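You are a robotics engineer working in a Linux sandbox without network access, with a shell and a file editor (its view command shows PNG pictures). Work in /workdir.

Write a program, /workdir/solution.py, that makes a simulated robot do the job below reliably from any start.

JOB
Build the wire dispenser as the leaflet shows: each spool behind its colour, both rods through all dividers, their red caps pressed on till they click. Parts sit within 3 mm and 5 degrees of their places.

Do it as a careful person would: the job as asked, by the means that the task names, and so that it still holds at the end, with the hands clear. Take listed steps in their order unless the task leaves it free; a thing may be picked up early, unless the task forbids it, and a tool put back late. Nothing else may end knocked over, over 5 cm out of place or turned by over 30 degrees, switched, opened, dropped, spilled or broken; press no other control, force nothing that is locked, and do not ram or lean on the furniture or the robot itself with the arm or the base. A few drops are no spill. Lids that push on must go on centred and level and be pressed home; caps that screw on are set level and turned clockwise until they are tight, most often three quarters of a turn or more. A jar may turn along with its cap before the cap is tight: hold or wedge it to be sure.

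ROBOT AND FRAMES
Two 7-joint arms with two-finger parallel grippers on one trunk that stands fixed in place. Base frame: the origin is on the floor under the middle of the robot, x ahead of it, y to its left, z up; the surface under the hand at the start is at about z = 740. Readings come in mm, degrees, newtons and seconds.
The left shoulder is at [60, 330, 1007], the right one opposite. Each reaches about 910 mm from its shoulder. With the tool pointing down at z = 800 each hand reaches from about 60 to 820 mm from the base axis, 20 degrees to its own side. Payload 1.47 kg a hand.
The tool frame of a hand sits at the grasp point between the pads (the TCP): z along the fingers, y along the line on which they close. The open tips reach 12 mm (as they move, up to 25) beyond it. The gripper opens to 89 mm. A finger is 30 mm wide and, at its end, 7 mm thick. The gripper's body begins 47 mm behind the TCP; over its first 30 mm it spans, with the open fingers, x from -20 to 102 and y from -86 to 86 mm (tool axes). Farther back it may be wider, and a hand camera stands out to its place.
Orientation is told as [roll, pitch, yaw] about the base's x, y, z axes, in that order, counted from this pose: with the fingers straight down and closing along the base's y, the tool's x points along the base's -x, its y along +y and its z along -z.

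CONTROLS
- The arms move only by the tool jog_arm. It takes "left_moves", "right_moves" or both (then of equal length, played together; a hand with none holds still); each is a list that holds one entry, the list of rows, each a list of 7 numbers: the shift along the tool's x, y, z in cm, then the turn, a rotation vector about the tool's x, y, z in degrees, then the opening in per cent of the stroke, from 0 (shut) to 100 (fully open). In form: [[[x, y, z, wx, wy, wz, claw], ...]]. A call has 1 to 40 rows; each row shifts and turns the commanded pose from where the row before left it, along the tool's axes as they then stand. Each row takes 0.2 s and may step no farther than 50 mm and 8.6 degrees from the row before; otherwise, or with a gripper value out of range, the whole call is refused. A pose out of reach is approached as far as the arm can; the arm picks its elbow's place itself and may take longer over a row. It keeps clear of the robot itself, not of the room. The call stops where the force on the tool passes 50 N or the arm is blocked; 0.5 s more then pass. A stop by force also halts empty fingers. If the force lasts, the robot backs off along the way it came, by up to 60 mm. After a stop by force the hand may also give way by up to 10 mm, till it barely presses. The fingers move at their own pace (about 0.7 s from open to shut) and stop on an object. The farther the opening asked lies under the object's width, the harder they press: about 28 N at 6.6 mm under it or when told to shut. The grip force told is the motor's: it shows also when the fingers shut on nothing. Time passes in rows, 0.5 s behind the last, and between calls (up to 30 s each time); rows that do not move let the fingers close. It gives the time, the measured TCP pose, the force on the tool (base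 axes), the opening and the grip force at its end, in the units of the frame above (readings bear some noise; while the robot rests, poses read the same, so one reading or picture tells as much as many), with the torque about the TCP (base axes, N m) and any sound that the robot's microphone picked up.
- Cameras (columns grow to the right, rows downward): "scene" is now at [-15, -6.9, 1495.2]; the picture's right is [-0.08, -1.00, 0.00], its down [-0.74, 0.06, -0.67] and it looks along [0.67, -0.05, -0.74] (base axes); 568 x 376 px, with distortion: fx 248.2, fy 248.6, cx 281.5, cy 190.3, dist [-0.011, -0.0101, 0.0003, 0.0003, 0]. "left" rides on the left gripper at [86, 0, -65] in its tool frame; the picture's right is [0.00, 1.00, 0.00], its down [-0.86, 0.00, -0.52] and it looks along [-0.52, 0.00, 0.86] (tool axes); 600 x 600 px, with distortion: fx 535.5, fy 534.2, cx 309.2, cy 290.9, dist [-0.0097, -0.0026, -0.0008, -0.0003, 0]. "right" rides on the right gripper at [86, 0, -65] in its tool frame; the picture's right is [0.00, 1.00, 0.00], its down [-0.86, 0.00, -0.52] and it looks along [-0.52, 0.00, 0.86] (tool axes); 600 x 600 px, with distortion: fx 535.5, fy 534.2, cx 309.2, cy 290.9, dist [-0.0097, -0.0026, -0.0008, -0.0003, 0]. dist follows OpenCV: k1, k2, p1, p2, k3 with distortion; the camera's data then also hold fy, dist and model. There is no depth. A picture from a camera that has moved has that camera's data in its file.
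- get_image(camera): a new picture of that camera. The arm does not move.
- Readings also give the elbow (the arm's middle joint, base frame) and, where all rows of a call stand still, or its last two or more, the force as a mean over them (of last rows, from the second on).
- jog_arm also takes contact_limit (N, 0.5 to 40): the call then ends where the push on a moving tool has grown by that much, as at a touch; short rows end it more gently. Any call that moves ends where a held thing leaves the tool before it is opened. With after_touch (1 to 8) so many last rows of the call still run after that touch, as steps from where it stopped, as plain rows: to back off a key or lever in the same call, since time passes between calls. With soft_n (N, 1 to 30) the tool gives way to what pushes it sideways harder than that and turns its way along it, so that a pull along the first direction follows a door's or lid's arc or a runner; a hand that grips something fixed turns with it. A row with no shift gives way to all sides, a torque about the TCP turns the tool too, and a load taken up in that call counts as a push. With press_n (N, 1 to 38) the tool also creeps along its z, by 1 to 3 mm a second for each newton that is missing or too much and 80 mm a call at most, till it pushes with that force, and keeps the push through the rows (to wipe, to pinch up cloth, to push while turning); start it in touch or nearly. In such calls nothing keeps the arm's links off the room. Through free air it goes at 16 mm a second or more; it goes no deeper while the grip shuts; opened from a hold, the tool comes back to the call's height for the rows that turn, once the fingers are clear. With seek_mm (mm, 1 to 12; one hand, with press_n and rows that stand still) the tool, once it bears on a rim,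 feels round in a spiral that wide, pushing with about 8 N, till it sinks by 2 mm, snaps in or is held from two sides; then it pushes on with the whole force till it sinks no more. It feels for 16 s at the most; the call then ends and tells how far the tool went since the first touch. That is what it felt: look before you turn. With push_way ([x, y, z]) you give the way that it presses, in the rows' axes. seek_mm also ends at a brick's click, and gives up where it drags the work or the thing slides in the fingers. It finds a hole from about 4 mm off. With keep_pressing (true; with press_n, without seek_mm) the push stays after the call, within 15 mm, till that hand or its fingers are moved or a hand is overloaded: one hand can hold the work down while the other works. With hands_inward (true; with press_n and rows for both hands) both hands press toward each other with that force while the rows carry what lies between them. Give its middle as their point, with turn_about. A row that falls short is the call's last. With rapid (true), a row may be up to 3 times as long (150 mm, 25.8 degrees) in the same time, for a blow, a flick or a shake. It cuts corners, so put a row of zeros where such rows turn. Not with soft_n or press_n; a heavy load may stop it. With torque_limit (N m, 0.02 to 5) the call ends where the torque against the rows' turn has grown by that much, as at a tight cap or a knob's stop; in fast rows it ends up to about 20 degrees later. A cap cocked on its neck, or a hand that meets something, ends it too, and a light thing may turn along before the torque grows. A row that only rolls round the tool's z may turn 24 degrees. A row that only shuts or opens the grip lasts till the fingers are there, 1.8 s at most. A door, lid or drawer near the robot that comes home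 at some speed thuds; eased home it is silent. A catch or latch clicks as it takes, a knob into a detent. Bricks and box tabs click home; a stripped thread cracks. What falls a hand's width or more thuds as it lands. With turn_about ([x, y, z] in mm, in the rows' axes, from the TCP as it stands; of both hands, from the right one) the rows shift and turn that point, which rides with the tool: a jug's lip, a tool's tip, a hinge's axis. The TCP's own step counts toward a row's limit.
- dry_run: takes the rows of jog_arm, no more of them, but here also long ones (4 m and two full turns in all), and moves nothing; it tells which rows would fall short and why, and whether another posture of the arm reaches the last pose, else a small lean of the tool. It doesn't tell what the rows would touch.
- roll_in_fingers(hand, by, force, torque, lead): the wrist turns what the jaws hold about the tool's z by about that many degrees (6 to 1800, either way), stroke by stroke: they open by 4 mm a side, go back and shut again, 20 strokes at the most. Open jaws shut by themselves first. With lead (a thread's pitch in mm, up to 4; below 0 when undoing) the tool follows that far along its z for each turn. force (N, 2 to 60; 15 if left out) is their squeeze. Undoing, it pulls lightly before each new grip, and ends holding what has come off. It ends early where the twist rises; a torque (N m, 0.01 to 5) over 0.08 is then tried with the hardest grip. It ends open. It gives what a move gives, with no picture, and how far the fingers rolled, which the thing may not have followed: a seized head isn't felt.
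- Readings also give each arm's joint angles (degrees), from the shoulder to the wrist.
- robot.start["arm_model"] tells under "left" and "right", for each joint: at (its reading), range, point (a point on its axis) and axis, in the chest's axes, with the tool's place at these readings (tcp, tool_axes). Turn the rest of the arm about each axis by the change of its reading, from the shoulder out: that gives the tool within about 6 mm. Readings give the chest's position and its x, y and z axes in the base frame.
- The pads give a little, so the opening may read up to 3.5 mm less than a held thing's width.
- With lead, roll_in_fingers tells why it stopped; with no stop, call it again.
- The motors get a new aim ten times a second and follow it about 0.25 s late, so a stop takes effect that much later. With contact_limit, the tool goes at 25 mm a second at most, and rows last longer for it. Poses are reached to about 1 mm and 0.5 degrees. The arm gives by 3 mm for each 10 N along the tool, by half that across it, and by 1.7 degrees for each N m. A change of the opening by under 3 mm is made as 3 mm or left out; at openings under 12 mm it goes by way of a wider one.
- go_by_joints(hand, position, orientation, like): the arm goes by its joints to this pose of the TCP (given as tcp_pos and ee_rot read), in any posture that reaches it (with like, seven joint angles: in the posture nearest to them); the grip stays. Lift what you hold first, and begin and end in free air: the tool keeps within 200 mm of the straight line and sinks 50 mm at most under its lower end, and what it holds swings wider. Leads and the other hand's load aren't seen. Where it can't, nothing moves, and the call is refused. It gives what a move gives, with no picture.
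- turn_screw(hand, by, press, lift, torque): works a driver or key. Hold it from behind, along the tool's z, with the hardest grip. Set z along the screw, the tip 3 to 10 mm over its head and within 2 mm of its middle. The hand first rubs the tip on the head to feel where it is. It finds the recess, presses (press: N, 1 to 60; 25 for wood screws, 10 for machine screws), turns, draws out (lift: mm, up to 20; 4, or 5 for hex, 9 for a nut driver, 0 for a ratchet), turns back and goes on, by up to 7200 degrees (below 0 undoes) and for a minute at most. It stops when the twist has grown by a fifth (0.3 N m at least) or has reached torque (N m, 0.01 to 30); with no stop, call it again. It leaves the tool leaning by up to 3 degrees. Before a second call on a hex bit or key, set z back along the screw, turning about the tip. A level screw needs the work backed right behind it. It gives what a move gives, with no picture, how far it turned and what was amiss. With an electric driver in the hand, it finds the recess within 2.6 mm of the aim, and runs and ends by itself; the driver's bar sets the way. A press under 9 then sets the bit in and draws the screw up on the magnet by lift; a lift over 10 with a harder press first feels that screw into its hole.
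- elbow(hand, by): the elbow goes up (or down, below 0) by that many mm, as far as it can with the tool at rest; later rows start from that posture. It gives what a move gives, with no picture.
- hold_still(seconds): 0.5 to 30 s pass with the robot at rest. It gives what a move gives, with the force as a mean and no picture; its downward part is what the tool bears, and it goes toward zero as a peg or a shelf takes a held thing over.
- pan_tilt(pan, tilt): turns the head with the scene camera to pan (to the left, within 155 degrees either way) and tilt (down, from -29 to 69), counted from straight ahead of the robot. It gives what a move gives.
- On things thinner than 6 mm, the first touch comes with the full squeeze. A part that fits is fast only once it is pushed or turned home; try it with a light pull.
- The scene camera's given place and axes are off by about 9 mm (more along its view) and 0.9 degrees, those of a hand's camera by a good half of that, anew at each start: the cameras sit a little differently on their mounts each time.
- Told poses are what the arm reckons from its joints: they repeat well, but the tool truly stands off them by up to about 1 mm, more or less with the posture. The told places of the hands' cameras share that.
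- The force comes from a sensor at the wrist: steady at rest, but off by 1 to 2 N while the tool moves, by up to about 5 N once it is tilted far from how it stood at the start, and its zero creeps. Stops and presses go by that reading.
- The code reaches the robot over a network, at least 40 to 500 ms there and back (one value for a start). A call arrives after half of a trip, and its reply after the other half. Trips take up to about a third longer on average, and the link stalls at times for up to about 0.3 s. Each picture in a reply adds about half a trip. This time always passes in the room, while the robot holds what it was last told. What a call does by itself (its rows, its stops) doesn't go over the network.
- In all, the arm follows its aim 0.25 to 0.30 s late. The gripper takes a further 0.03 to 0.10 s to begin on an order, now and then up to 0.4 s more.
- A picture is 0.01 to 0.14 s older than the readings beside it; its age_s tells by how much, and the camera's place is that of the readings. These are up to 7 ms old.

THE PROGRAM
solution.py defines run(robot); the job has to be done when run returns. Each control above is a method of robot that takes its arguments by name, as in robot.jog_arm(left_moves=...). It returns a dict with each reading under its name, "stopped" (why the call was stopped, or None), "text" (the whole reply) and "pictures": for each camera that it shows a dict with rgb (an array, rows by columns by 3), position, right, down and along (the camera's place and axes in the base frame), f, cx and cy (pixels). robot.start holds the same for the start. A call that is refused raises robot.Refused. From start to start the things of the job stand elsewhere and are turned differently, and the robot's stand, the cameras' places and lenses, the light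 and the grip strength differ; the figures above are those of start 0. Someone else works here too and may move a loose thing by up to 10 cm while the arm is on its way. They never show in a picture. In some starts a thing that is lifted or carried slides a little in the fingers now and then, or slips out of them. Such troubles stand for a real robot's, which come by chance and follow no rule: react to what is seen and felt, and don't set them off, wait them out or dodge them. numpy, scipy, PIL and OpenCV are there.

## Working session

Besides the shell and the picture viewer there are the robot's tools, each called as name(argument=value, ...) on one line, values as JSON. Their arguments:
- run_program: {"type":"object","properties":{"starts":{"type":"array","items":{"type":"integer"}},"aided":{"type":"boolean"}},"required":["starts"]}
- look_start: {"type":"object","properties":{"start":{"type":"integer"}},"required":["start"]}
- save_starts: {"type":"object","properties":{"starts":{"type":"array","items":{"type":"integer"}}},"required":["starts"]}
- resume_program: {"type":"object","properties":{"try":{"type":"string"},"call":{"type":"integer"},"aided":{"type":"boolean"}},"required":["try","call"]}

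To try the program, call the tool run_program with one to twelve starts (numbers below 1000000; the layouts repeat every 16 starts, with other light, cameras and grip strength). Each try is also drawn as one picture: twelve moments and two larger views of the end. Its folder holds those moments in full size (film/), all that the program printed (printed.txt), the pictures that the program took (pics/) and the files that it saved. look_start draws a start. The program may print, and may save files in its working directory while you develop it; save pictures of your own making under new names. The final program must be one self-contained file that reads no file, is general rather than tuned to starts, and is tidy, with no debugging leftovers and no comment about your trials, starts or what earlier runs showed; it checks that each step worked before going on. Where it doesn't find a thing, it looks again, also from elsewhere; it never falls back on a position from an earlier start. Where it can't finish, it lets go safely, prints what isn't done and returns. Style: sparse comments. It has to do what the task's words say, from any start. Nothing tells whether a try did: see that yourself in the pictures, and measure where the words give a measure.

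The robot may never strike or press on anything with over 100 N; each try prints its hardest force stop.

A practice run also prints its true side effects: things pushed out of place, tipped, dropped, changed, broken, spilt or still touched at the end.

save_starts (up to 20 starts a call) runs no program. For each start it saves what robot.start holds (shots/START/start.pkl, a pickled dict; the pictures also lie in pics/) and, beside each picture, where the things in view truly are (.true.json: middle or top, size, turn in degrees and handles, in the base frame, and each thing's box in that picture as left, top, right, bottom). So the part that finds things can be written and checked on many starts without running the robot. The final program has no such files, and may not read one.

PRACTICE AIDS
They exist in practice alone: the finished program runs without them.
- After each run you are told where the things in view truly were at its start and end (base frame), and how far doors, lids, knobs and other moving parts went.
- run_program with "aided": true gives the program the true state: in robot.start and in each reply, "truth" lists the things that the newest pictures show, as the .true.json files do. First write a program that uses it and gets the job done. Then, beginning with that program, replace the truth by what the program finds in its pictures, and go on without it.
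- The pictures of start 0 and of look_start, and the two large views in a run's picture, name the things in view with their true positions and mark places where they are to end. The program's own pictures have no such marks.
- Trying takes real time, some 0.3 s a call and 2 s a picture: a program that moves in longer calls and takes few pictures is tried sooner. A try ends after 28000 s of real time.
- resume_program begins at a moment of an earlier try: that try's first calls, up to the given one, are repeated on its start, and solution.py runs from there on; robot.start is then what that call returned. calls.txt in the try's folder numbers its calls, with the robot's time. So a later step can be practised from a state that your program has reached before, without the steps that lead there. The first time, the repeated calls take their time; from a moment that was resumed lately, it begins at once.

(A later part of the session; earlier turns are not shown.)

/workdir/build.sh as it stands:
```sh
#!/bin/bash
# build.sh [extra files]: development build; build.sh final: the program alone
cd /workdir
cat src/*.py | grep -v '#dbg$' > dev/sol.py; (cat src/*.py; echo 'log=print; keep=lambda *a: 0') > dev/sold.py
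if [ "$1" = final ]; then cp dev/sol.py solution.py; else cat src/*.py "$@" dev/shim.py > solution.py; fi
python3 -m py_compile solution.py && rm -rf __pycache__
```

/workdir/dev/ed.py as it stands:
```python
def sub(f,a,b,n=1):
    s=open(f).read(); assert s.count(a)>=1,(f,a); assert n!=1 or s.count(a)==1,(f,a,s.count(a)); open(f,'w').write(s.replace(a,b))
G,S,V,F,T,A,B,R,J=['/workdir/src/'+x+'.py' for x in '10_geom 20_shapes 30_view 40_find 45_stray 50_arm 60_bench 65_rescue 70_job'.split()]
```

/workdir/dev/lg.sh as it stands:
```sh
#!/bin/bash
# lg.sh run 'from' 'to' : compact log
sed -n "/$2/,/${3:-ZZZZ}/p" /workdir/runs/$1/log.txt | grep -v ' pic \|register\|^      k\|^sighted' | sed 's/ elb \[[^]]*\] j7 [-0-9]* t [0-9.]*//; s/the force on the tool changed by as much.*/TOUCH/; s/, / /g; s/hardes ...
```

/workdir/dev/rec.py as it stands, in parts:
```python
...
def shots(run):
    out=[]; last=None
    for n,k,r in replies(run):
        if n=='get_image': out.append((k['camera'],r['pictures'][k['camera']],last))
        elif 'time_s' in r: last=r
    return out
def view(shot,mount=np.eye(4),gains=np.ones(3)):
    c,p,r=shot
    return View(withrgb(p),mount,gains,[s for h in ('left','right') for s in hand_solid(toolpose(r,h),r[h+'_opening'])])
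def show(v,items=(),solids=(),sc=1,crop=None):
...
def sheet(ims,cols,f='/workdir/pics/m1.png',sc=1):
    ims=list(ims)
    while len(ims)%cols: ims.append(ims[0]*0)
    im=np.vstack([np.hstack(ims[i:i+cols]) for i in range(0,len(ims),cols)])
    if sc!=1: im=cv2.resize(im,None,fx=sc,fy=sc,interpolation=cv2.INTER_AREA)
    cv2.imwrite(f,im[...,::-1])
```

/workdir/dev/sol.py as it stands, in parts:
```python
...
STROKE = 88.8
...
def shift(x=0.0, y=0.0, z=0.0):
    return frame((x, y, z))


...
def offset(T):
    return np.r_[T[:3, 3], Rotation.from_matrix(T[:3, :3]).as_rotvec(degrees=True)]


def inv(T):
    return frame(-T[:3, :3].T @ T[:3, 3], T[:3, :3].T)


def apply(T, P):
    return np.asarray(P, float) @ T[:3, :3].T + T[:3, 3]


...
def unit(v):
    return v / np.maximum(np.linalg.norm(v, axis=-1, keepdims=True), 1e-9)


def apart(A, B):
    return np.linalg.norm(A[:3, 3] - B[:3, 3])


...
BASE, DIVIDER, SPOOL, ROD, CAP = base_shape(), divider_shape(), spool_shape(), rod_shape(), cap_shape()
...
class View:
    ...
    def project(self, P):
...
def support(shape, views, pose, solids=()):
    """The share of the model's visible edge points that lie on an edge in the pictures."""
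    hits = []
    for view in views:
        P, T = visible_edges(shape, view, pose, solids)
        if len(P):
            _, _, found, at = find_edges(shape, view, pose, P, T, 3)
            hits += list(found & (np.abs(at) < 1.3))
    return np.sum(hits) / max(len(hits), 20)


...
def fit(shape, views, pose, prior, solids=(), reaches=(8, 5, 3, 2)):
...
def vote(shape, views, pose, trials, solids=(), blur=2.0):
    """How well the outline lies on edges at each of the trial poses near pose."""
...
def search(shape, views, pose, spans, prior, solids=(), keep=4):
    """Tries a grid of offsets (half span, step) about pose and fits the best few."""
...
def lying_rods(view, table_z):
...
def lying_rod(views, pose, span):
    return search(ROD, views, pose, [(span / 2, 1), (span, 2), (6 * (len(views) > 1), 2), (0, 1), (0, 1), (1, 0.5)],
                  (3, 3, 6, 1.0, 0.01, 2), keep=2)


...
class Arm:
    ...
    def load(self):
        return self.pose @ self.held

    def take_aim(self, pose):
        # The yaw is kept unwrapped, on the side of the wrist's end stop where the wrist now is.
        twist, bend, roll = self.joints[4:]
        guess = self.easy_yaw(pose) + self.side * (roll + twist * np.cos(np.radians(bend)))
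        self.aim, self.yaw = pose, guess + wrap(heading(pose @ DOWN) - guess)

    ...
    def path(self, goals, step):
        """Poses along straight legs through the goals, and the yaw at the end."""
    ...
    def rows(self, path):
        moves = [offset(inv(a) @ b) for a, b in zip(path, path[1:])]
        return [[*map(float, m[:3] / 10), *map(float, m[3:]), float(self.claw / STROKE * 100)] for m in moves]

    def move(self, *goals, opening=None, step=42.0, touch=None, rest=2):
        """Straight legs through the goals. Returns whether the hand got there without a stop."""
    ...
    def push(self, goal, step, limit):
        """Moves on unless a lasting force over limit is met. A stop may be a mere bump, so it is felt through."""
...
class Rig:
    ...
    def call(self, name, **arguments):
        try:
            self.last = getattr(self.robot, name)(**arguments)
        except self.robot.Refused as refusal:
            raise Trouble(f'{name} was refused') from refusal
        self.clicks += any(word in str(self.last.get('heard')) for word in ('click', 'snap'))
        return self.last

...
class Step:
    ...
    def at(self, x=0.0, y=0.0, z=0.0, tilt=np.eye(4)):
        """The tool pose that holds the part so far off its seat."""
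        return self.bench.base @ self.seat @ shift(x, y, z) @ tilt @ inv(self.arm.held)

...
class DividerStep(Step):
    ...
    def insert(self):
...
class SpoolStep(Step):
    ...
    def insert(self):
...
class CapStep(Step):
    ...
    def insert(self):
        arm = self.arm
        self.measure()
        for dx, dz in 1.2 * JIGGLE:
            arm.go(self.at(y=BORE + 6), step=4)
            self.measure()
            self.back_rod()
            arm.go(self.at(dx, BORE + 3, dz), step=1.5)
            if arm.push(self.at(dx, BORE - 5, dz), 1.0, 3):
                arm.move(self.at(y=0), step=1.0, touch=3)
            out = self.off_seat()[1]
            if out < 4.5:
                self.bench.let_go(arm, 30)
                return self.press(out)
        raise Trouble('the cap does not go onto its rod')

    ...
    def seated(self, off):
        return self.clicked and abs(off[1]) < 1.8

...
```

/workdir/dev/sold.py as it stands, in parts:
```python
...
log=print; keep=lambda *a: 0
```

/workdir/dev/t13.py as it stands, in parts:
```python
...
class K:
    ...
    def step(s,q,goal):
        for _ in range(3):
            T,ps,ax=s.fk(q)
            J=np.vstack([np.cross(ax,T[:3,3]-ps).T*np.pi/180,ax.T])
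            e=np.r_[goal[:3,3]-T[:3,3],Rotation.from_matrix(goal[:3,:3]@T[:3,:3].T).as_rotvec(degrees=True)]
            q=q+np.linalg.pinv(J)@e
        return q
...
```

```bash
cd /workdir && ./build.sh && cat > dev/t30.py <<'E'
import sys,re,glob,pickle; sys.path.insert(0,'/workdir/dev')
from rec import *
def pairs(run, what):
    sh=shots(run); st=pickle.load(open(sorted(glob.glob(f'/workdir/runs/{run}/state_*.pkl'))[0],'rb'))
    arms={a['name']:a for a in st['arms']}; step=None; pic=None; near=None; out=[]
    for l in open(f'/workdir/runs/{run}/log.txt'):
        if l.startswith('=='): step=l
        m=re.search(r' pic (\d+) (\w+)',l)
        if m: pic=int(m[1]); cam=m[2]
        if step and what in step and ('cap' in what or 'cap' not in step):
            V=lambda: view(sh[pic-1],arms[cam]['mount'],arms[cam]['gains'])
            nums=lambda: np.array(re.search(r'\[([^\]]*)\]',l)[1].split(),float)
            if l.startswith('  near'): near=[V(),nums(),None,None,pic]; out.append(near)
            if l.startswith('  hover'): near[2]=V(); near[3]=nums()
    return out, st
if __name__=='__main__':
  for run in sorted(glob.glob('/workdir/runs/02[02]_*')):
    run=run.split('/')[-1]; out,st=pairs(run,'rod'); b=st['job']['base']
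    for v,n,h,hp,pic in out[:6]:
        x=min((b[0,3]-91,b[0,3]-49),key=lambda x:abs(x-n[0])); true=shift(x,b[1,3]-285-91,761)
        p,s=fit(ROD,[v],true,(3,3,0.01,0.3,0.01,1))
        print(run,pic,'near',(n[:3]-true[:3,3]).round(1),'hover',None if hp is None else (hp[:3]-true[:3,3]).round(1),'fixed z',(p[:3,3]-true[:3,3]).round(1),round(s,2))
E
python3 dev/t30.py
```

```text
020_start17 125 near [ 1.7  0.4 -2. ] hover [ 1.4  1.  -1.1] fixed z [ 0.9  0.8 -0. ] 0.75
020_start17 132 near [ 1.7 -0.1 -3.3] hover [ 0.7  0.7 -0.7] fixed z [ 0.4  0.5 -0. ] 0.71
020_start19 119 near [ 1.2  2.5 -0.5] hover [ 1.   2.6 -0. ] fixed z [ 1.   2.5 -0. ] 0.79
020_start19 127 near [ 1.6  1.7 -3. ] hover [0.2 2.4 0.3] fixed z [ 0.3  2.3 -0. ] 0.81
020_start24 127 near [ 0.1  1.4 -1.2] hover [-0.2  2.  -0.3] fixed z [-0.4  1.6 -0. ] 0.73
020_start24 134 near [ 0.6  0.9 -3.9] hover [-0.6  2.1 -0.8] fixed z [-1.1  1.5 -0. ] 0.56
020_start26 125 near [ 0.5  1.  -2.7] hover [ 0.4  1.  -2.5] fixed z [-0.7  1.5  0. ] 0.77
020_start26 132 near [ 0.7  0.8 -4. ] hover [-0.4  1.6 -1.3] fixed z [-1.   1.5 -0. ] 0.75
020_start27 125 near [ 1.2  0.4 -1.9] hover [ 1.  1. -1.] fixed z [ 0.5  0.2 -0. ] 0.83
020_start27 132 near [ 1.3  0.  -3.5] hover [ 0.3  1.1 -0.8] fixed z [-0.   0.4 -0. ] 0.79
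020_start7 146 near [ 0.8  1.2 -1.2] hover [ 1.   1.5 -1.3] fixed z [ 0.3  1.4 -0. ] 0.76
020_start7 153 near [ 1.7  0.5 -3.4] hover [0.1 1.5 0. ] fixed z [ 0.   1.2 -0. ] 0.8
022_start28 128 near [ 0.9  1.2 -2. ] hover [ 1.   1.6 -1.8] fixed z [0.2 1.6 0. ] 0.71
022_start28 135 near [ 1.9  0.6 -5.8] hover [ 0.4  1.5 -1.8] fixed z [-0.2  1.7 -0. ] 0.62
022_start29 119 near [ 3.1  0.1 -3.3] hover [ 1.5  0.6 -0.2] fixed z [ 1.4  0.8 -0. ] 0.55
022_start29 126 near [ 2.3 -0.2 -3.3] hover [0.5 0.4 0.1] fixed z [ 0.6  0.5 -0. ] 0.83
022_start30 119 near [ 2.6  1.1 -3.8] hover None fixed z [ 0.8  1.7 -0. ] 0.57
022_start30 120 near [ 2.2  0.8 -4.2] hover [-0.1  1.8  0.4] fixed z [ 0.1  1.5 -0. ] 0.85
022_start30 128 near [ 2.9  1.  -4.3] hover [ 0.8  1.8 -0.3] fixed z [ 0.8  1.7 -0. ] 0.6
022_start31 121 near [ 1.2  0.  -3.3] hover [ 0.2  0.8 -0.8] fixed z [-0.4  0.5 -0. ] 0.62
022_start31 128 near [ 0.6 -0.1 -3.1] hover [-0.5  0.9 -0.7] fixed z [-0.9  0.3 -0. ] 0.83
022_start32 117 near [ 0.7  1.6 -1.8] hover [ 0.2  1.7 -0.6] fixed z [-0.1  1.6 -0. ] 0.79
022_start32 124 near [ 0.7  1.1 -3.3] hover [-0.5  1.8 -0.4] fixed z [-0.7  1.5 -0. ] 0.83
022_start33 117 near [ 1.7  2.2 -2.2] hover [ 1.3  2.7 -1. ] fixed z [ 0.8  2.6 -0. ] 0.76
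022_start33 127 near [ 1.6  2.  -3.5] hover [ 0.7  2.5 -1.2] fixed z [ 0.1  2.6 -0. ] 0.75
022_start34 113 near [ 0.4  0.6 -1.4] hover [ 0.4  1.2 -0.8] fixed z [-0.1  0.6 -0. ] 0.78
022_start34 120 near [ 1.   0.3 -3.8] hover [-0.5  1.3 -0. ] fixed z [-0.6  0.9 -0. ] 0.86
022_start35 117 near [ 3.3 -1.1 -6.9] hover None fixed z [0.4 0.8 0. ] 0.73
022_start35 118 near [ 2.5 -0.3 -6.2] hover [-0.1  0.7 -0.2] fixed z [-0.1  0.9 -0. ] 0.74
022_start35 126 near [  7.5  -8.6 -16.3] hover None fixed z [0.5 0.8 0. ] 0.71
022_start35 128 near [  5.3  -1.1 -11.2] hover None fixed z [ 0.6  0.7 -0. ] 0.68
022_start35 130 near [ 2.5  0.  -5.3] hover None fixed z [ 0.2  1.  -0. ] 0.66
022_start35 132 near [ 4.4 -0.9 -9.9] hover [  6.3  -3.4 -14.2] fixed z [ 0.4  0.6 -0. ] 0.6
022_start36 117 near [ 2.3 -0.5 -4.1] hover [ 0.7  0.6 -0.5] fixed z [ 0.3  0.2 -0. ] 0.64
022_start36 124 near [ 1.7 -0.2 -3.9] hover [-0.   0.6 -0.4] fixed z [-0.2  0.6 -0. ] 0.82
022_start37 117 near [ 1.7  0.4 -2.5] hover [ 0.9  0.9 -0.9] fixed z [ 0.4  0.9 -0. ] 0.65
022_start37 124 near [ 1.4  0.2 -3.3] hover [ 0.2  0.8 -0.7] fixed z [-0.1  0.9 -0. ] 0.79
```

```bash
cd /workdir && cat > dev/t31.py <<'E'
import sys; sys.path.insert(0,'/workdir/dev')
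from t30 import *
ims=[]
for run,want in (('022_start35',132),('022_start29',119),('020_start24',134),('022_start30',119)):
    out,st=pairs(run,'rod'); b=st['job']['base']
    for v,n,h,hp,pic in out:
        if pic!=want: continue
        x=min((b[0,3]-91,b[0,3]-49),key=lambda x:abs(x-n[0])); true=shift(x,b[1,3]-285-91,761)
        p,s=fit(ROD,[v],true,(3,3,0.01,0.3,0.01,1))
        im=show(v,[(ROD,p)],sc=2); c=int(v.project(apply(p,(0,80,0)))[0]*2); ims.append(im[60:1200,c-70:c+70])
        t=np.clip(v.tint*1.2+100,0,255).astype(np.uint8); t=cv2.resize(t,None,fx=2,fy=2,interpolation=cv2.INTER_CUBIC); ims.append(t[60:1200,c-70:c+70])
sheet(ims,8)
E
python3 dev/t31.py
```

```text
(no output)
```

View /workdir/pics/m1.png

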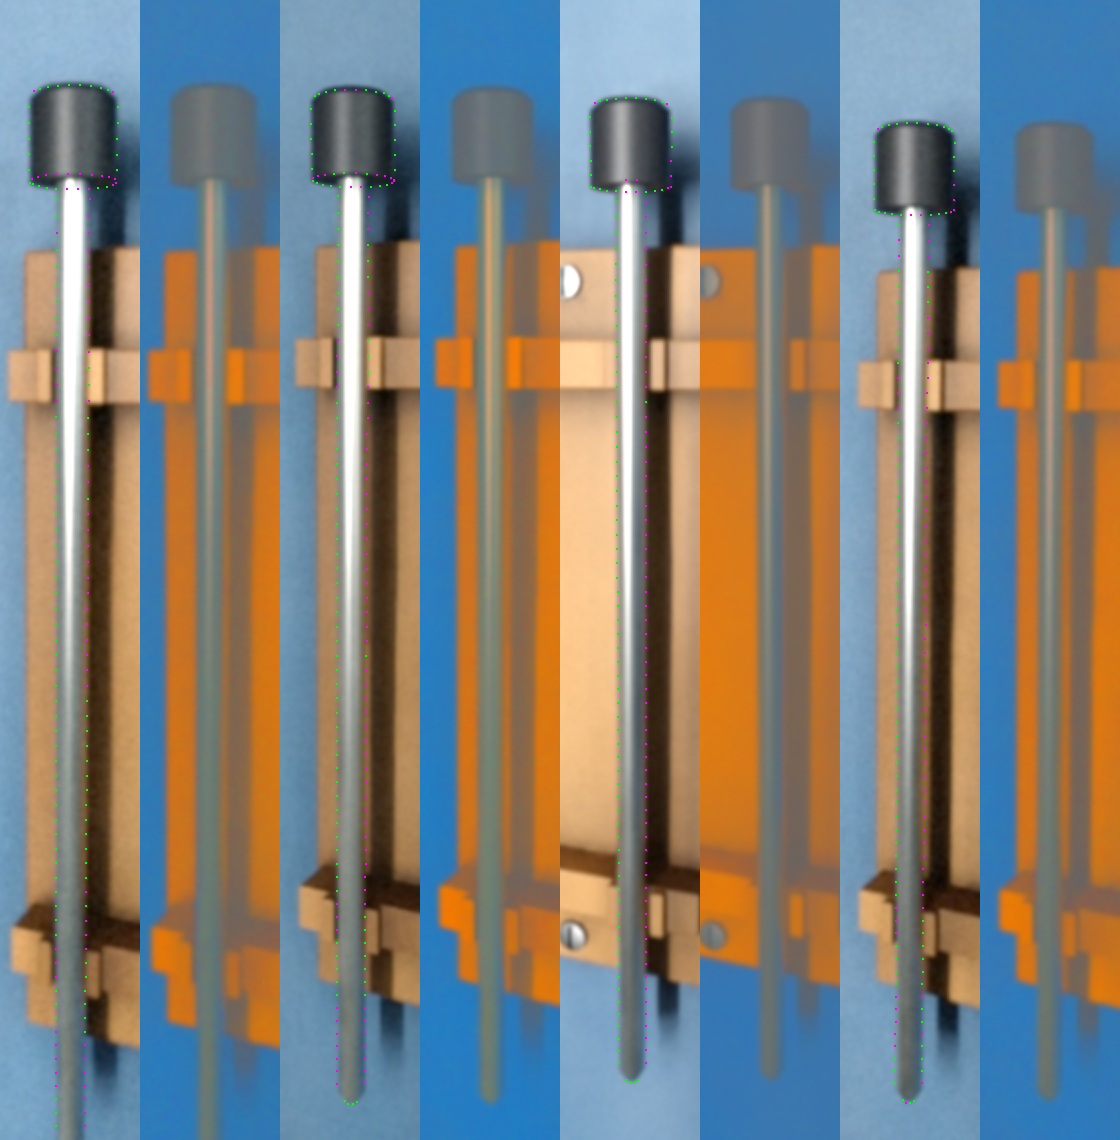

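```bash
cd /workdir && python3 - <<'E'
import sys; sys.path.insert(0,'dev')
from ed import *
sub(F,'''    return search(ROD, views, pose, [(span / 2, 1), (span, 2), (6 * (len(views) > 1), 2), (0, 1), (0, 1), (1, 0.5)],
                  (3, 3, 6, 1.0, 0.01, 2), keep=2)
''','''    """One view tells little of the rod's height; with more, it is sought along the first one's line of sight."""
    stereo, sight = len(views) > 1, unit(apply(pose, (0, 40, 0)) - views[0].eye)
    if stereo:
        trials = np.array([shift(*(depth * sight)) @ pose for depth in range(-24, 25)])
        pose = trials[vote(ROD, views, pose, trials).argmax()]
    return search(ROD, views, pose, [(span / 2, 1), (span, 2), (4 * stereo, 2), (0, 1), (0, 1), (1, 0.5)],
                  (3, 3, 6 if stereo else 0.2, 1.0 if stereo else 0.3, 0.01, 2), keep=2)
''')
sub(V,'''            hits += list(found & (np.abs(at) < 1.3))''','''            hits += list(found & (np.abs(at) < (1.9 if shape.shiny else 1.3)))''')
E
./build.sh; cat > dev/t32.py <<'E'
import sys; sys.path.insert(0,'/workdir/dev')
from t30 import *
rng=np.random.default_rng(0)
for run in sorted(glob.glob('/workdir/runs/02[02]_*')):
    run=run.split('/')[-1]; out,st=pairs(run,'rod'); b=st['job']['base']
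    for v,n,h,hp,pic in out[:6]:
        x=min((b[0,3]-91,b[0,3]-49),key=lambda x:abs(x-n[0])); true=shift(x,b[1,3]-285-90,761)
        p0=shift(*rng.normal(0,1,2),rng.choice([-1,13,-10]))@true
        p,s=lying_rod([v],p0,8); txt=''
        if h is not None:
            q,_=lying_rod([v,h],p,3); txt=(offset(inv(true)@q).round(1),[round(support(ROD,[w],q),2).item() for w in (v,h)])
        print(run,pic,round(p0[2,3]-761),offset(inv(true)@p)[:3].round(1),round(s,2),*txt)
E
python3 dev/t32.py
```

```text
020_start17 125 -1 [ 1.3 -0.4 -1. ] 0.81 [ 1.4 -0.  -1.1 -0.4  0.   0.2] [0.78, 0.9]
020_start17 132 -1 [ 0.8 -0.6 -1. ] 0.81 [ 0.7 -0.3 -0.6 -0.2 -0.   0.3] [0.79, 0.97]
020_start19 119 -10 [  5.3  -0.3 -10. ] 0.8 [ 1.   1.6 -0.  -0.2 -0.   0.4] [0.81, 0.88]
020_start19 127 -10 [  4.6  -1.9 -10. ] 0.84 [ 0.2  1.4  0.3 -0.3 -0.   0.3] [0.81, 0.96]
020_start24 127 13 [ 0.4  2.5 13. ] 0.62 [ 0.5  4.3 12.1  0.2  0.   0.1] [0.59, 0.52]
020_start24 134 -10 [  3.3  -1.7 -10. ] 0.83 [-0.6  1.1 -0.7 -0.5 -0.   0.1] [0.75, 0.84]
020_start26 125 -1 [-0.2  0.3 -1.1] 0.84 [ 0.3  0.3 -1.8 -0.2  0.   0.1] [0.8, 0.87]
020_start26 132 13 [-5.9  3.7 13. ] 0.63 [-0.4  0.6 -1.2 -0.2 -0.   0.1] [0.76, 0.89]
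020_start27 125 -1 [ 0.9 -0.7 -1. ] 0.88 [ 1.   0.  -1.  -0.4  0.   0. ] [0.85, 0.82]
020_start27 132 -10 [  3.5  -2.6 -10. ] 0.86 [ 0.3  0.1 -0.8 -0.1 -0.   0.1] [0.79, 0.92]
020_start7 146 -10 [  4.4  -1.4 -10. ] 0.78 [ 1.   0.5 -1.3 -0.3 -0.   0.1] [0.78, 0.9]
020_start7 153 -10 [  4.9  -3.  -10. ] 0.8 [ 0.   0.5  0.  -0.2  0.   0.1] [0.78, 0.96]
022_start28 128 -10 [  3.8  -1.8 -10. ] 0.72 [ 1.   0.6 -1.9 -0.6 -0.   0.2] [0.83, 0.8]
022_start28 135 -1 [ 0.2  0.4 -1.1] 0.79 [ 0.4  0.4 -1.8 -0.5  0.   0.2] [0.8, 0.91]
022_start29 119 -10 [  6.   -1.9 -10. ] 0.75 [ 1.5 -0.4 -0.1 -0.1 -0.   0.1] [0.71, 0.94]
022_start29 126 -10 [  5.6  -2.2 -10. ] 0.81 [ 0.5 -0.6  0.1  0.1  0.   0.2] [0.83, 0.96]
022_start30 119 -10 [ -1.    9.5 -10. ] 0.75
022_start30 120 13 [-4.7  3.2 13. ] 0.54 [-0.1  0.8  0.4 -0.4 -0.   0.1] [0.85, 0.95]
022_start30 128 -10 [  5.8  -1.6 -10. ] 0.81 [ 0.8  0.8 -0.1 -0.3  0.   0.2] [0.65, 0.95]
022_start31 121 13 [-2.9  1.6 13. ] 0.51 [0.8 2.9 7.1 0.1 0.  0.3] [0.48, 0.62]
022_start31 128 -10 [  4.   -2.8 -10. ] 0.88 [-0.5 -0.1 -0.7 -0.2 -0.   0.2] [0.8, 0.97]
022_start32 117 -10 [  4.1  -1.9 -10. ] 0.82 [ 0.2  0.7 -0.7 -0.1  0.   0.1] [0.81, 0.9]
022_start32 124 -10 [  3.4  -1.3 -10. ] 0.82 [-0.5  0.8 -0.4 -0.1 -0.   0.2] [0.84, 0.93]
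022_start33 117 -10 [  5.   -0.8 -10. ] 0.74 [ 1.3  1.7 -1.  -0.1 -0.   0.3] [0.77, 0.93]
022_start33 127 -10 [  4.2  -0.  -10. ] 0.83 [ 0.7  1.5 -1.2 -0.1 -0.   0.3] [0.8, 0.97]
022_start34 113 -1 [ 0.3 -0.5 -1. ] 0.83 [ 0.4  0.2 -0.8 -0.4  0.  -0. ] [0.81, 0.84]
022_start34 120 -10 [  3.6  -2.3 -10. ] 0.89 [-0.5  0.3 -0.  -0.2 -0.   0. ] [0.86, 0.97]
022_start35 117 -10 [  4.6  -2.9 -10. ] 0.74
022_start35 118 13 [-4.6  3.1 13. ] 0.62 [-0.1 -0.3 -0.2 -0.2 -0.   0.2] [0.78, 0.94]
022_start35 126 13 [ 1.5  2.1 13. ] 0.64
022_start35 128 -1 [ 1.  -0.5 -1. ] 0.8
022_start35 130 13 [ 1.3  2.2 13. ] 0.65
022_start35 132 -1 [ 0.8 -0.5 -1. ] 0.75 [ 0.5 -0.3 -0.5 -0.   0.   0.3] [0.78, 0.94]
022_start36 117 13 [-5.2  2.5 13. ] 0.51 [ 0.7 -0.4 -0.5 -0.2 -0.   0.1] [0.8, 0.86]
022_start36 124 -1 [ 0.3 -0.6 -1.1] 0.87 [-0.  -0.4 -0.3 -0.3  0.   0.1] [0.82, 0.92]
022_start37 117 -10 [  5.3  -3.1 -10. ] 0.78 [ 0.9 -0.  -0.8 -0.2  0.   0.1] [0.74, 0.96]
022_start37 124 -1 [ 0.4 -0.3 -1.1] 0.84 [ 0.2 -0.2 -0.7 -0.2  0.   0.1] [0.82, 0.94]
```

```bash
cd /workdir && python3 - <<'E'
import sys; sys.path.insert(0,'dev')
from ed import *
sub(F,'''[(span / 2, 1), (span, 2), (4 * stereo, 2), (0, 1), (0, 1), (1, 0.5)],''','''[(span, 1), (span, 2), (4 * stereo, 2), (0, 1), (0, 1), (1, 0.5)],''')
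E
./build.sh; python3 dev/t32.py | awk '{print}' | grep ' 13 \[\|start30'; cat dev/t1[0-4].py | grep -l rod; grep -l lying_rods dev/*.py
```

```text
020_start24 127 13 [ 0.4  2.5 13. ] 0.62 [ 0.5  4.3 12.1  0.2  0.   0.1] [0.59, 0.52]
020_start26 132 13 [-6.5  3.8 13. ] 0.63 [-0.4  0.6 -1.3 -0.2  0.   0.1] [0.76, 0.89]
022_start30 119 -10 [  6.1   7.4 -10. ] 0.89
022_start30 120 13 [-6.7  3.5 13. ] 0.56 [-0.1  0.8  0.4 -0.4 -0.   0.1] [0.86, 0.95]
022_start30 128 -10 [  5.8  -0.7 -10. ] 0.87 [ 0.8  0.8 -0.1 -0.3 -0.   0.2] [0.66, 0.95]
022_start31 121 13 [-5.7  2.2 13. ] 0.58 [ 0.2 -0.2 -0.8 -0.1 -0.   0.2] [0.84, 0.95]
022_start35 118 13 [-5.1  3.1 13. ] 0.64 [-0.1 -0.3 -0.2 -0.2 -0.   0.2] [0.8, 0.94]
022_start35 126 13 [ 1.5  2.1 13. ] 0.64
022_start35 130 13 [ 1.3  2.2 13. ] 0.65
022_start36 117 13 [-8.   2.7 13. ] 0.65 [ 0.7 -0.4 -0.5 -0.2  0.   0.1] [0.8, 0.87]
(standard input)
dev/s1.py
dev/sol.py
dev/sold.py
dev/t8.py
```

```bash
cd /workdir && cat > dev/t33.py <<'E'
import sys; sys.path.insert(0,'/workdir/dev')
from t30 import *
for run in ('022_start35','022_start29','020_start24'):
    sh=shots(run); st=pickle.load(open(sorted(glob.glob(f'/workdir/runs/{run}/state_*.pkl'))[0],'rb')); arms={a['name']:a for a in st['arms']}; b=st['job']['base']
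    res=[]
    for i,s in enumerate(sh):
        if s[1]['position'][2]<1060 : continue
        v=view(s,arms[s[0]]['mount'],arms[s[0]]['gains'])
        f=lying_rods(v,740)
        if f: res.append((i+1,[((p[:2,3]-b[:2,3]).round().astype(int).tolist(),round(float(c),2)) for p,c in f]))
    print(run,res)
E
time python3 dev/t33.py
```

```text
022_start35 [(70, [([-91, -376], 0.84), ([-48, -376], 0.78)]), (116, [([-48, -376], 0.92), ([-91, -376], 0.92)]), (125, [([-48, -376], 0.9)]), (127, [([-48, -376], 0.94)]), (129, [([-48, -376], 0.93)]), (131, [([-47, -376], 0.92)]), (134, [([-46, -375], 0.93)]), (142, [([-47, -376], 0.9)]), (143, [([-46, -377], 0.9)]), (147, [([-47, -377], 0.86)]), (148, [([-47, -377], 0.91)]), (152, [([-48, -376], 0.83)]), (153, [([-48, -376], 0.9)]), (154, [([-48, -376], 0.94)])]
022_start29 [(70, [([-90, -376], 0.88), ([-47, -376], 0.87)]), (118, [([-90, -376], 0.92), ([-47, -376], 0.91)])]
020_start24 [(70, [([-92, -375], 0.85), ([-49, -375], 0.67)]), (126, [([-49, -374], 0.91), ([-92, -375], 0.88)])]
real	0m17.420s
user	0m17.590s
sys	0m0.389s
```

```bash
cd /workdir && W=170 dev/lg.sh 022_start29 '== the cap of the rear' '== the cap of the front' | grep -v '^  #\|guess\|plate\|elbow' | head -32; W=170 dev/lg.sh 022_start34 '== the cap of the rear' '== the cap of the front' | grep  'seated\|ended\|heard'; W=170 dev/lg.sh 022_start33 '== the rear rod' '== the front' | grep -v '^  #\|guess\|plate\|elbow' | head -30
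```

```text
== the cap of the rear rod call 524
  near [546.97 300.19 756.79   3.17   0.01  -0.85] 0.99
  hover [546.7  300.65 758.76   4.43   0.01  -1.21] [0.99 0.94]
  bore 1.02
   held [-0.44 -1.18 -0.82 -1.05 -0.01 -0.37] at [ 23.7  125.77  55.3   -0.95  -0.01  -0.57] [(0.9) (0.72)]
   held [-0.1  -0.68  0.21 -0.71  0.    0.22] at [ 22.51 119.45  56.61  -1.05  -0.01   0.24] [(0.84) (0.89)]
   entry [-0.12 15.03  0.13]
   ended [0.61 5.33 0.53] [ 0.  -1.   0.8] [ 0.7  0.8 -0.1]
   held [ 0.06 -0.56  0.1   0.25  0.   -0.08] at [ 22.67 119.68  56.31   0.29   0.    -0.42] [(0.89) (0.81)]
   entry [ 0.18 14.56  0.17]
   ended [0.31 5.9  0.55] [-0.2  0.   1.1] [ 0.3  0.2 -0.2]
   held [-0.14  0.41 -0.36 -0.92  0.01  0.24] at [ 22.95 120.09  56.01  -0.92   0.02   0.08] [(0.78) (0.79)]
   entry [ 1.02 14.6  -0.54]
   ended [-0.49  0.31  0.46] [-0.4  0.1  0.5] [0.4 0.5 0.2]
   press [array([-0.1  2.3  0.6]) array([ 0.  -1.8  0.6])] [array([ 0.15  0.24  0.62 -0.3   0.2  -0.18]) array([-0.34 -0.52  0.42 -0.1   0.2   0.12])] 0
   press [array([-0.3  4.7  0.6]) array([ 0.6 -4.2  1. ])] [array([ 0.05 -0.16  0.32 -0.2   0.3  -0.28]) array([-0.44 -0.32  0.42 -0.1   0.3   0.22])] 0
   press [array([-0.2  7.5  0.7]) array([ 0.2 -7.3  0.5])] [array([-0.45  0.84  0.32  0.3   0.4  -0.28]) array([-0.13 -0.62  0.32 -0.2   0.4   0.22])] 0
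   press [array([-0.3 10.7  0.6]) array([-1.3 -9.8  1.1])] [array([-0.55  0.63  0.22 -0.1   0.1  -0.38]) array([ 0.07 -0.72  0.42  0.1   0.1   0.22])] 0
   press [array([-0.6 13.1  0.8]) array([ -0.4 -13.    1.6])] [array([-0.45  0.64  0.62 -0.1   0.   -0.08]) array([-0.13 -0.62  0.42 -0.    0.2   0.12])] 0
   press [array([-0.8 15.   0.3]) array([ -1.4 -14.9   2.5])] [array([-0.95  0.83 -0.18  0.    0.3  -0.08]) array([-0.53 -0.92  0.52 -0.1   0.3   0.12])] 1
   seated [-0.72 -0.94 -0.03 -0.24 -0.    0.09] 1.0
== the cap of the front rod call 596
   ended [-0.06  0.91 -0.27] [-0.7  3.   1.1] [ 0.  -2.1  0.2]
  #534 l [612.9 56.3 835.1] [0.0 0.3 -89.5] F [-2.5 16.8 3.8] op 0.0 22.3 heard: snap
  #534 r [614.6 -190.7 835.3] [0.0 0.3 90.2] F [-0.2 -17.2 3.1] op 0.0 22.1 heard: snap
   seated [-0.37  2.07  0.23  0.09  0.    0.06] 1.0
   seated [-0.37  1.33  0.12  0.2  -0.   -0.06] 0.97
== the rear rod call 414
  near [ 540.27 -443.71  758.81   -0.08    0.      0.26] 0.77
  hover [ 539.82 -443.27  760.03   -0.14    0.      0.3 ] [0.72 0.81]
   head [ 0.37  0.48 -0.27 -0.21  0.    0.15] 1.0
   held [-0.58 -0.26 -0.46  0.74  0.01 -0.32] at [  22.24 -305.9    55.79    0.74    0.01   -0.44] [(0.95) (0.59)]
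   entry [   0.35 -199.73   -0.23]
    feel [-0.3 -1.3  0.3] 6.9
    feel [-0.6 -2.7  0.6] 5.9
    feel [-0.1 -3.1  0.6] 4.7
   ended [   0.02 -189.21    0.5 ]
   head [ 1.01  0.23  0.01 -0.43  0.    0.41] 1.0
   held [ 0.05 -0.08 -0.38 -0.21 -0.    0.12] at [  22.61 -303.75   56.     -0.37    0.     -0.  ] [(0.62) (0.94)]
   entry [  -0.07 -199.69   -0.01]
   ended [   0.5  -102.99   -0.41]
   seated [-0.37 -1.34 -0.23  0.01  0.   -0.  ] 1.0
   bias -1.565120703703276
== the front rod call 467
```

```bash
cd /workdir && python3 - <<'E'
import sys; sys.path.insert(0,'dev')
from ed import *
sub(J,'''                arm.move(self.at(y=0), step=1.0, touch=3)''','''                arm.push(self.at(y=0), 1.0, 3)''')
sub(J,'''return self.clicked and abs(off[1]) < 1.8''','''return self.clicked and abs(off[1]) < 2.4''')
E
for f in runs/*/log.txt; do awk -v f=$f '/^==/{s=$0} /left the tool/{print f, s, $2,$3,$4,$5, ($0~/thud/)?"thud":""}' $f; done | cut -c1-130; ls runs | wc -l
```

```text
runs/009_start7/log.txt == divider 4 call 127 l [693.5, 372.9, 857.1] 
runs/010_start7/log.txt == divider 1 call 67 l [604.5, 91.3, 937.4] thud
runs/010_start7/log.txt == divider 2 call 116 l [693.5, 224.8, 936.9] 
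runs/012_start22/log.txt == divider 2 call 103 l [695.0, 275.7, 937.4] 
runs/012_start22/log.txt == divider 2 call 103 l [693.4, 275.8, 937.5] thud
runs/012_start27/log.txt == divider 4 call 155 l [693.6, 198.2, 860.4] 
runs/016_start26/log.txt == divider 1 call 60 l [583.2, 16.6, 858.5] 
runs/016_start26/log.txt == divider 5 call 181 l [584.3, -121.8, 875.1] 
runs/020_start19/log.txt == divider 3 call 127 l [633.2, -1.0, 875.8] 
runs/020_start26/log.txt == divider 3 call 120 l [694.8, 212.0, 944.1] 
runs/020_start7/log.txt == divider 2 call 94 l [584.4, 32.3, 875.9] thud
runs/022_start28/log.txt == divider 4 call 158 l [608.4, -61.7, 945.7] thud
runs/022_start34/log.txt == divider 4 call 161 l [583.4, -87.6, 875.2] 
58
```

```bash
cd /workdir && cat > dev/x_slip.py <<'E'
# development harness: the fingers open during a carry, so that the recovery runs
_move = Arm.move; _PLAN = {}
def _dropping(arm, *goals, **kw):
    p = _PLAN.get('now')
    if p and arm.shape and goals and apart(arm.aim, goals[-1]) > p['least']:
        p['skip'] -= 1
        if p['skip'] < 0:
            _PLAN['now'] = None
            path, arm.yaw = arm.path(goals, kw.get('step', 42.0)); rows = arm.rows(path)[:36]
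            k = min(int(p['at'] * len(rows)), len(rows) - 1); rows = rows[:k + 2]
            for r in rows[k:]: r[6] = (arm.width + 14) / STROKE * 100
            rows += [[0] * 6 + [rows[-1][6]]]
            arm.rig.call('jog_arm', **{arm.name + '_moves': [rows]}); arm.take_aim(arm.pose)
            log('DROPPED'); _move(arm, opening=0.0, rest=4)
    return _move(arm, *goals, **kw)
Arm.move = _dropping
_carry = carry_out
def carry_out(step):
    rng = _PLAN.setdefault('rng', np.random.default_rng(int(abs(step.bench.left.mount[0, 3]) * 1000) + SEED))
    if step.name == STOP: raise SystemExit_()
    _PLAN['now'] = dict(skip=int(rng.choice(SKIPS)), at=rng.uniform(0.1, 0.9), least=50) if any(w in step.name for w in WHICH) else None
    _carry(step)
class SystemExit_(Exception): pass
_run0 = run
def run(robot):
    try: _run0(robot)
    except SystemExit_: pass
E
cat > /tmp/cfg.py <<'E'
SEED, STOP, WHICH, SKIPS = 0, 'the red spool', ['divider'], [1, 1, 1, 2]
E
./build.sh dev/x_slip.py /tmp/cfg.py; W=140 dev/lg.sh 022_start32 '== divider 3' '== divider 4' | head -20
```

```text
== divider 3 call 123
  #124 l [677.1 211.5 946.0] [-0.1 22.7 -179.8] F [0.4 -1.0 -0.2] op 88.9 0.0 
  near [698.76 211.   747.81  -0.05  -0.14   0.15] 0.84
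  #126 l [694.1 211.1 881.2] [0.4 10.2 -179.7] F [0.4 -0.2 0.0] op 18.3 0.0 
  hover [698.41 211.14 746.63   0.08  -0.13   0.11] [0.83 0.9 ]
  #128 l [694.4 210.8 874.0] [-0.1 9.8 -179.8] F [0.4 -0.4 0.1] op 18.3 0.0 
  #129 l [694.4 211.0 836.4] [-0.1 9.8 -179.8] F [0.3 -0.3 -0.1] op 18.3 0.0 
  #130 l [694.4 211.1 836.5] [-0.2 9.8 -179.8] F [0.5 -0.2 0.0] op 8.2 28.1 
  #131 l [694.0 211.2 854.7] [-0.1 9.8 -179.8] F [0.6 -0.3 -0.7] op 8.2 27.7 
  #132 l [693.8 210.8 943.9] [-0.2 9.7 -179.8] F [0.1 -0.2 -0.9] op 8.2 28.1 
  #133 l [598.5 -19.6 945.2] [-0.2 9.8 -179.7] F [0.7 -0.1 -0.6] op 8.2 28.3 
  #134 l [584.2 -53.4 944.8] [-0.1 9.7 -179.8] F [0.4 -0.2 -0.4] op 8.2 27.9 
  #135 r [528.9 -282.8 980.1] [0.1 -5.6 131.5] F [0.8 -0.2 0.1] op 88.9 0.0 
  #136 r [588.2 -191.7 946.2] [0.1 -22.8 89.8] F [0.4 -0.3 0.4] op 88.9 0.0 
  #138 l [584.1 -53.1 875.7] [-0.1 9.7 -179.8] F [0.3 -0.3 -0.5] op 8.2 28.4 
   held [-0.04  0.41 -0.01  0.12 -0.26  0.17] at [ 0.13 17.59 24.03  0.03 -0.16  0.23] [(0.89) (0.76)]
  #141 l [584.4 -52.9 857.4] [-0.1 9.7 -179.8] F [0.4 -0.2 -0.3] op 8.2 27.5 
   held [ 0.04 -0.22  0.11  0.14  0.04  0.04] at [ 0.46 17.62  5.84  0.17 -0.13  0.35] [(0.86) (0.68)]
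  #144 l [584.7 -53.2 854.5] [-0.1 9.8 179.7] F [0.5 -0.4 -0.3] op 8.2 28.3 
   entry [ 0.92 -0.22 16.94]
```

run_program(starts=[16,20,27,19])

```text
start 16: the program ran to its end; ended at 1009 s after 509 calls; force stops 0; side effects: none; picture: runs/023_start16/film.png
truly, at the start (base frame, mm): plywood divider middle [698.0, 323.0, 787.0], turned -90.0 degrees; plywood divider middle [698.0, 286.0, 787.0], turned -90.0 degrees; plywood divider middle [698.0, 249.0, 787.0], turned -90.0 degrees; plywood divider middle [698.0, 212.0, 787.0], turned -90.0 degrees; plywood divider middle [698.0, 175.0, 787.0], turned -90.0 degrees; plywood divider middle [698.0, 138.0, 787.0], turned -90.0 degrees; red spool middle [699.0, -410.0, 771.0], turned -180.0 degrees; yellow spool middle [699.0, -260.0, 771.0], turned -180.0 degrees; green spool middle [699.0, -460.0, 771.0], turned -180.0 degrees; blue spool middle [699.0, -310.0, 771.0], turned -180.0 degrees; black spool middle [699.0, -360.0, 771.0], turned -180.0 degrees; locking rod middle [497.0, -355.0, 761.0], turned 0.0 degrees; locking rod middle [539.0, -355.0, 761.0], turned -180.0 degrees; rod cap middle [503.0, 200.0, 758.0], turned -173.0 degrees; rod cap middle [547.0, 200.0, 758.0], turned -173.0 degrees; dispenser base middle [588.0, -70.0, 751.0], turned -90.0 degrees
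truly, at the end (base frame, mm): plywood divider middle [433.0, -41.0, 781.0], turned 180.0 degrees; plywood divider middle [613.0, -106.0, 799.0], turned 90.0 degrees; plywood divider middle [588.0, -86.0, 789.0], turned 90.0 degrees; plywood divider middle [588.0, -52.0, 789.0], turned -90.0 degrees; plywood divider middle [588.0, -17.0, 789.0], turned -90.0 degrees; plywood divider middle [588.0, 18.0, 789.0], turned -90.0 degrees; red spool middle [699.0, -410.0, 771.0], turned -180.0 degrees; yellow spool middle [699.0, -260.0, 771.0], turned -180.0 degrees; green spool middle [699.0, -460.0, 771.0], turned -180.0 degrees; blue spool middle [699.0, -310.0, 771.0], turned -180.0 degrees; black spool middle [699.0, -360.0, 771.0], turned -180.0 degrees; locking rod middle [497.0, -355.0, 761.0], turned 0.0 degrees; locking rod middle [539.0, -355.0, 761.0], turned -180.0 degrees; rod cap middle [503.0, 200.0, 758.0], turned -173.0 degrees; rod cap middle [547.0, 200.0, 758.0], turned -173.0 degrees; dispenser base middle [588.0, -70.0, 751.0], turned -90.0 degrees
TROUBLE divider 1 a part slipped out of the left hand
TROUBLE divider 2 a part slipped out of the left hand
TROUBLE divider 3 a part slipped out of the left hand
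TROUBLE divider 4 a part slipped out of the left hand
TROUBLE divider 5 a part slipped out of the left hand
TROUBLE divider 5 the base is not where it was
TROUBLE divider 5 the base is not where it was
TROUBLE divider 5 the base is not where it was
Not done: divider 5, divider 6, the red spool, the yellow spool, the green spool, the blue spool, the black spool, the rear rod, the front rod, the cap of the rear rod, the cap of the front rod (the base is not where it was).

start 20: the program ran to its end; ended at 1524 s after 781 calls; force stops 0; side effects: none; picture: runs/023_start20/film.png
truly, at the start (base frame, mm): plywood divider middle [698.0, 423.0, 787.0], turned -90.0 degrees; plywood divider middle [698.0, 386.0, 787.0], turned -90.0 degrees; plywood divider middle [698.0, 349.0, 787.0], turned -90.0 degrees; plywood divider middle [698.0, 312.0, 787.0], turned -90.0 degrees; plywood divider middle [698.0, 275.0, 787.0], turned -90.0 degrees; plywood divider middle [698.0, 238.0, 787.0], turned -90.0 degrees; red spool middle [699.0, -310.0, 771.0], turned -180.0 degrees; yellow spool middle [699.0, -160.0, 771.0], turned -180.0 degrees; green spool middle [699.0, -360.0, 771.0], turned -180.0 degrees; blue spool middle [699.0, -210.0, 771.0], turned -180.0 degrees; black spool middle [699.0, -260.0, 771.0], turned -180.0 degrees; locking rod middle [497.0, -255.0, 761.0], turned 0.0 degrees; locking rod middle [539.0, -255.0, 761.0], turned -180.0 degrees; rod cap middle [503.0, 300.0, 758.0], turned -173.0 degrees; rod cap middle [547.0, 300.0, 758.0], turned -173.0 degrees
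truly, at the end (base frame, mm): plywood divider middle [588.0, -57.0, 789.0], turned -90.0 degrees; plywood divider middle [588.0, -22.0, 789.0], turned -90.0 degrees; plywood divider middle [589.0, 13.0, 789.0], turned -90.0 degrees; plywood divider middle [588.0, 48.0, 789.0], turned -90.0 degrees; plywood divider middle [588.0, 83.0, 789.0], turned -90.0 degrees; plywood divider middle [588.0, 118.0, 789.0], turned -90.0 degrees; red spool middle [699.0, -310.0, 771.0], turned -180.0 degrees; yellow spool middle [699.0, -160.0, 771.0], turned -180.0 degrees; green spool middle [699.0, -360.0, 771.0], turned -180.0 degrees; blue spool middle [699.0, -210.0, 771.0], turned -180.0 degrees; black spool middle [699.0, -260.0, 771.0], turned -180.0 degrees; locking rod middle [497.0, -255.0, 761.0], turned 0.0 degrees; locking rod middle [539.0, -255.0, 761.0], turned -180.0 degrees; rod cap middle [503.0, 300.0, 758.0], turned -173.0 degrees; rod cap middle [547.0, 300.0, 758.0], turned -173.0 degrees; dispenser base middle [588.0, 30.0, 751.0], turned -90.0 degrees
TROUBLE divider 1 a part slipped out of the left hand
TROUBLE divider 2 a part slipped out of the left hand
TROUBLE divider 3 a part slipped out of the left hand
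TROUBLE divider 4 a part slipped out of the left hand
TROUBLE divider 5 a part slipped out of the left hand
TROUBLE divider 6 a part slipped out of the left hand

start 27: the program ran to its end; ended at 1105 s after 587 calls; force stops 0; side effects: none; picture: runs/023_start27/film.png
truly, at the start (base frame, mm): plywood divider middle [698.0, 273.0, 787.0], turned -90.0 degrees; plywood divider middle [698.0, 236.0, 787.0], turned -90.0 degrees; plywood divider middle [698.0, 199.0, 787.0], turned -90.0 degrees; plywood divider middle [698.0, 161.0, 787.0], turned -90.0 degrees; plywood divider middle [698.0, 124.0, 787.0], turned -90.0 degrees; plywood divider middle [698.0, 87.0, 787.0], turned -90.0 degrees; red spool middle [699.0, -460.0, 771.0], turned 180.0 degrees; yellow spool middle [699.0, -310.0, 771.0], turned -180.0 degrees; green spool middle [699.0, -510.0, 771.0], turned -180.0 degrees; blue spool middle [699.0, -360.0, 771.0], turned -180.0 degrees; black spool middle [699.0, -410.0, 771.0], turned 180.0 degrees; locking rod middle [497.0, -405.0, 761.0], turned 0.0 degrees; locking rod middle [539.0, -405.0, 761.0], turned -180.0 degrees; rod cap middle [503.0, 150.0, 758.0], turned -173.0 degrees; rod cap middle [547.0, 150.0, 758.0], turned -173.0 degrees; dispenser base middle [588.0, -120.0, 751.0], turned -90.0 degrees
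truly, at the end (base frame, mm): plywood divider middle [588.0, -208.0, 789.0], turned -90.0 degrees; plywood divider middle [588.0, -173.0, 789.0], turned -90.0 degrees; plywood divider middle [589.0, -138.0, 789.0], turned -90.0 degrees; plywood divider middle [588.0, -103.0, 789.0], turned 90.0 degrees; plywood divider middle [588.0, -68.0, 789.0], turned -90.0 degrees; plywood divider middle [588.0, -33.0, 789.0], turned -90.0 degrees; red spool middle [699.0, -460.0, 771.0], turned 180.0 degrees; yellow spool middle [699.0, -310.0, 771.0], turned -180.0 degrees; green spool middle [699.0, -510.0, 771.0], turned -180.0 degrees; blue spool middle [699.0, -360.0, 771.0], turned -180.0 degrees; black spool middle [699.0, -410.0, 771.0], turned 180.0 degrees; locking rod middle [497.0, -405.0, 761.0], turned 0.0 degrees; locking rod middle [539.0, -405.0, 761.0], turned -180.0 degrees; rod cap middle [503.0, 150.0, 758.0], turned -173.0 degrees; rod cap middle [547.0, 150.0, 758.0], turned -173.0 degrees; dispenser base middle [588.0, -120.0, 751.0], turned -90.0 degrees
TROUBLE divider 1 a part slipped out of the left hand
TROUBLE divider 2 a part slipped out of the left hand
TROUBLE divider 3 a part slipped out of the left hand
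TROUBLE divider 4 a part slipped out of the left hand
TROUBLE divider 5 a part slipped out of the left hand
TROUBLE divider 6 a part slipped out of the left hand

start 19: the program ran to its end; ended at 2000 s after 978 calls; force stops 0; side effects: none; picture: runs/023_start19/film.png
truly, at the start (base frame, mm): plywood divider middle [748.0, 373.0, 787.0], turned -90.0 degrees; plywood divider middle [748.0, 336.0, 787.0], turned -90.0 degrees; plywood divider middle [748.0, 299.0, 787.0], turned -90.0 degrees; plywood divider middle [748.0, 262.0, 787.0], turned -90.0 degrees; plywood divider middle [748.0, 225.0, 787.0], turned -90.0 degrees; plywood divider middle [748.0, 188.0, 787.0], turned -90.0 degrees; red spool middle [749.0, -360.0, 771.0], turned -180.0 degrees; yellow spool middle [749.0, -210.0, 771.0], turned -180.0 degrees; green spool middle [749.0, -410.0, 771.0], turned -180.0 degrees; blue spool middle [749.0, -260.0, 771.0], turned -180.0 degrees; black spool middle [749.0, -310.0, 771.0], turned -180.0 degrees; locking rod middle [547.0, -305.0, 761.0], turned 0.0 degrees; locking rod middle [589.0, -305.0, 761.0], turned -180.0 degrees; rod cap middle [553.0, 250.0, 758.0], turned -173.0 degrees
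truly, at the end (base frame, mm): plywood divider middle [638.0, -72.0, 789.0], turned -90.0 degrees; plywood divider middle [638.0, -37.0, 789.0], turned -90.0 degrees; plywood divider middle [660.0, 46.0, 803.0], turned -95.0 degrees; plywood divider middle [638.0, -2.0, 789.0], turned -90.0 degrees; plywood divider middle [638.0, 32.0, 789.0], turned -90.0 degrees; plywood divider middle [638.0, 68.0, 789.0], turned -90.0 degrees; red spool middle [749.0, -360.0, 771.0], turned -180.0 degrees; yellow spool middle [749.0, -210.0, 771.0], turned -180.0 degrees; green spool middle [749.0, -410.0, 771.0], turned -180.0 degrees; blue spool middle [749.0, -260.0, 771.0], turned -180.0 degrees; black spool middle [749.0, -310.0, 771.0], turned -180.0 degrees; locking rod middle [547.0, -305.0, 761.0], turned 0.0 degrees; locking rod middle [589.0, -305.0, 761.0], turned -180.0 degrees; rod cap middle [553.0, 250.0, 758.0], turned -173.0 degrees; rod cap middle [597.0, 250.0, 758.0], turned -173.0 degrees
TROUBLE divider 1 a part slipped out of the left hand
TROUBLE divider 2 a part slipped out of the left hand
TROUBLE divider 3 a part slipped out of the left hand
TROUBLE divider 4 a part slipped out of the left hand
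TROUBLE divider 5 a part slipped out of the left hand
TROUBLE divider 6 the part was not found
TROUBLE divider 6 the part was not found
TROUBLE divider 6 the part was not found
Not done: divider 6, the red spool, the yellow spool, the green spool, the blue spool, the black spool, the rear rod, the front rod, the cap of the rear rod, the cap of the front rod (the part was not found).
```

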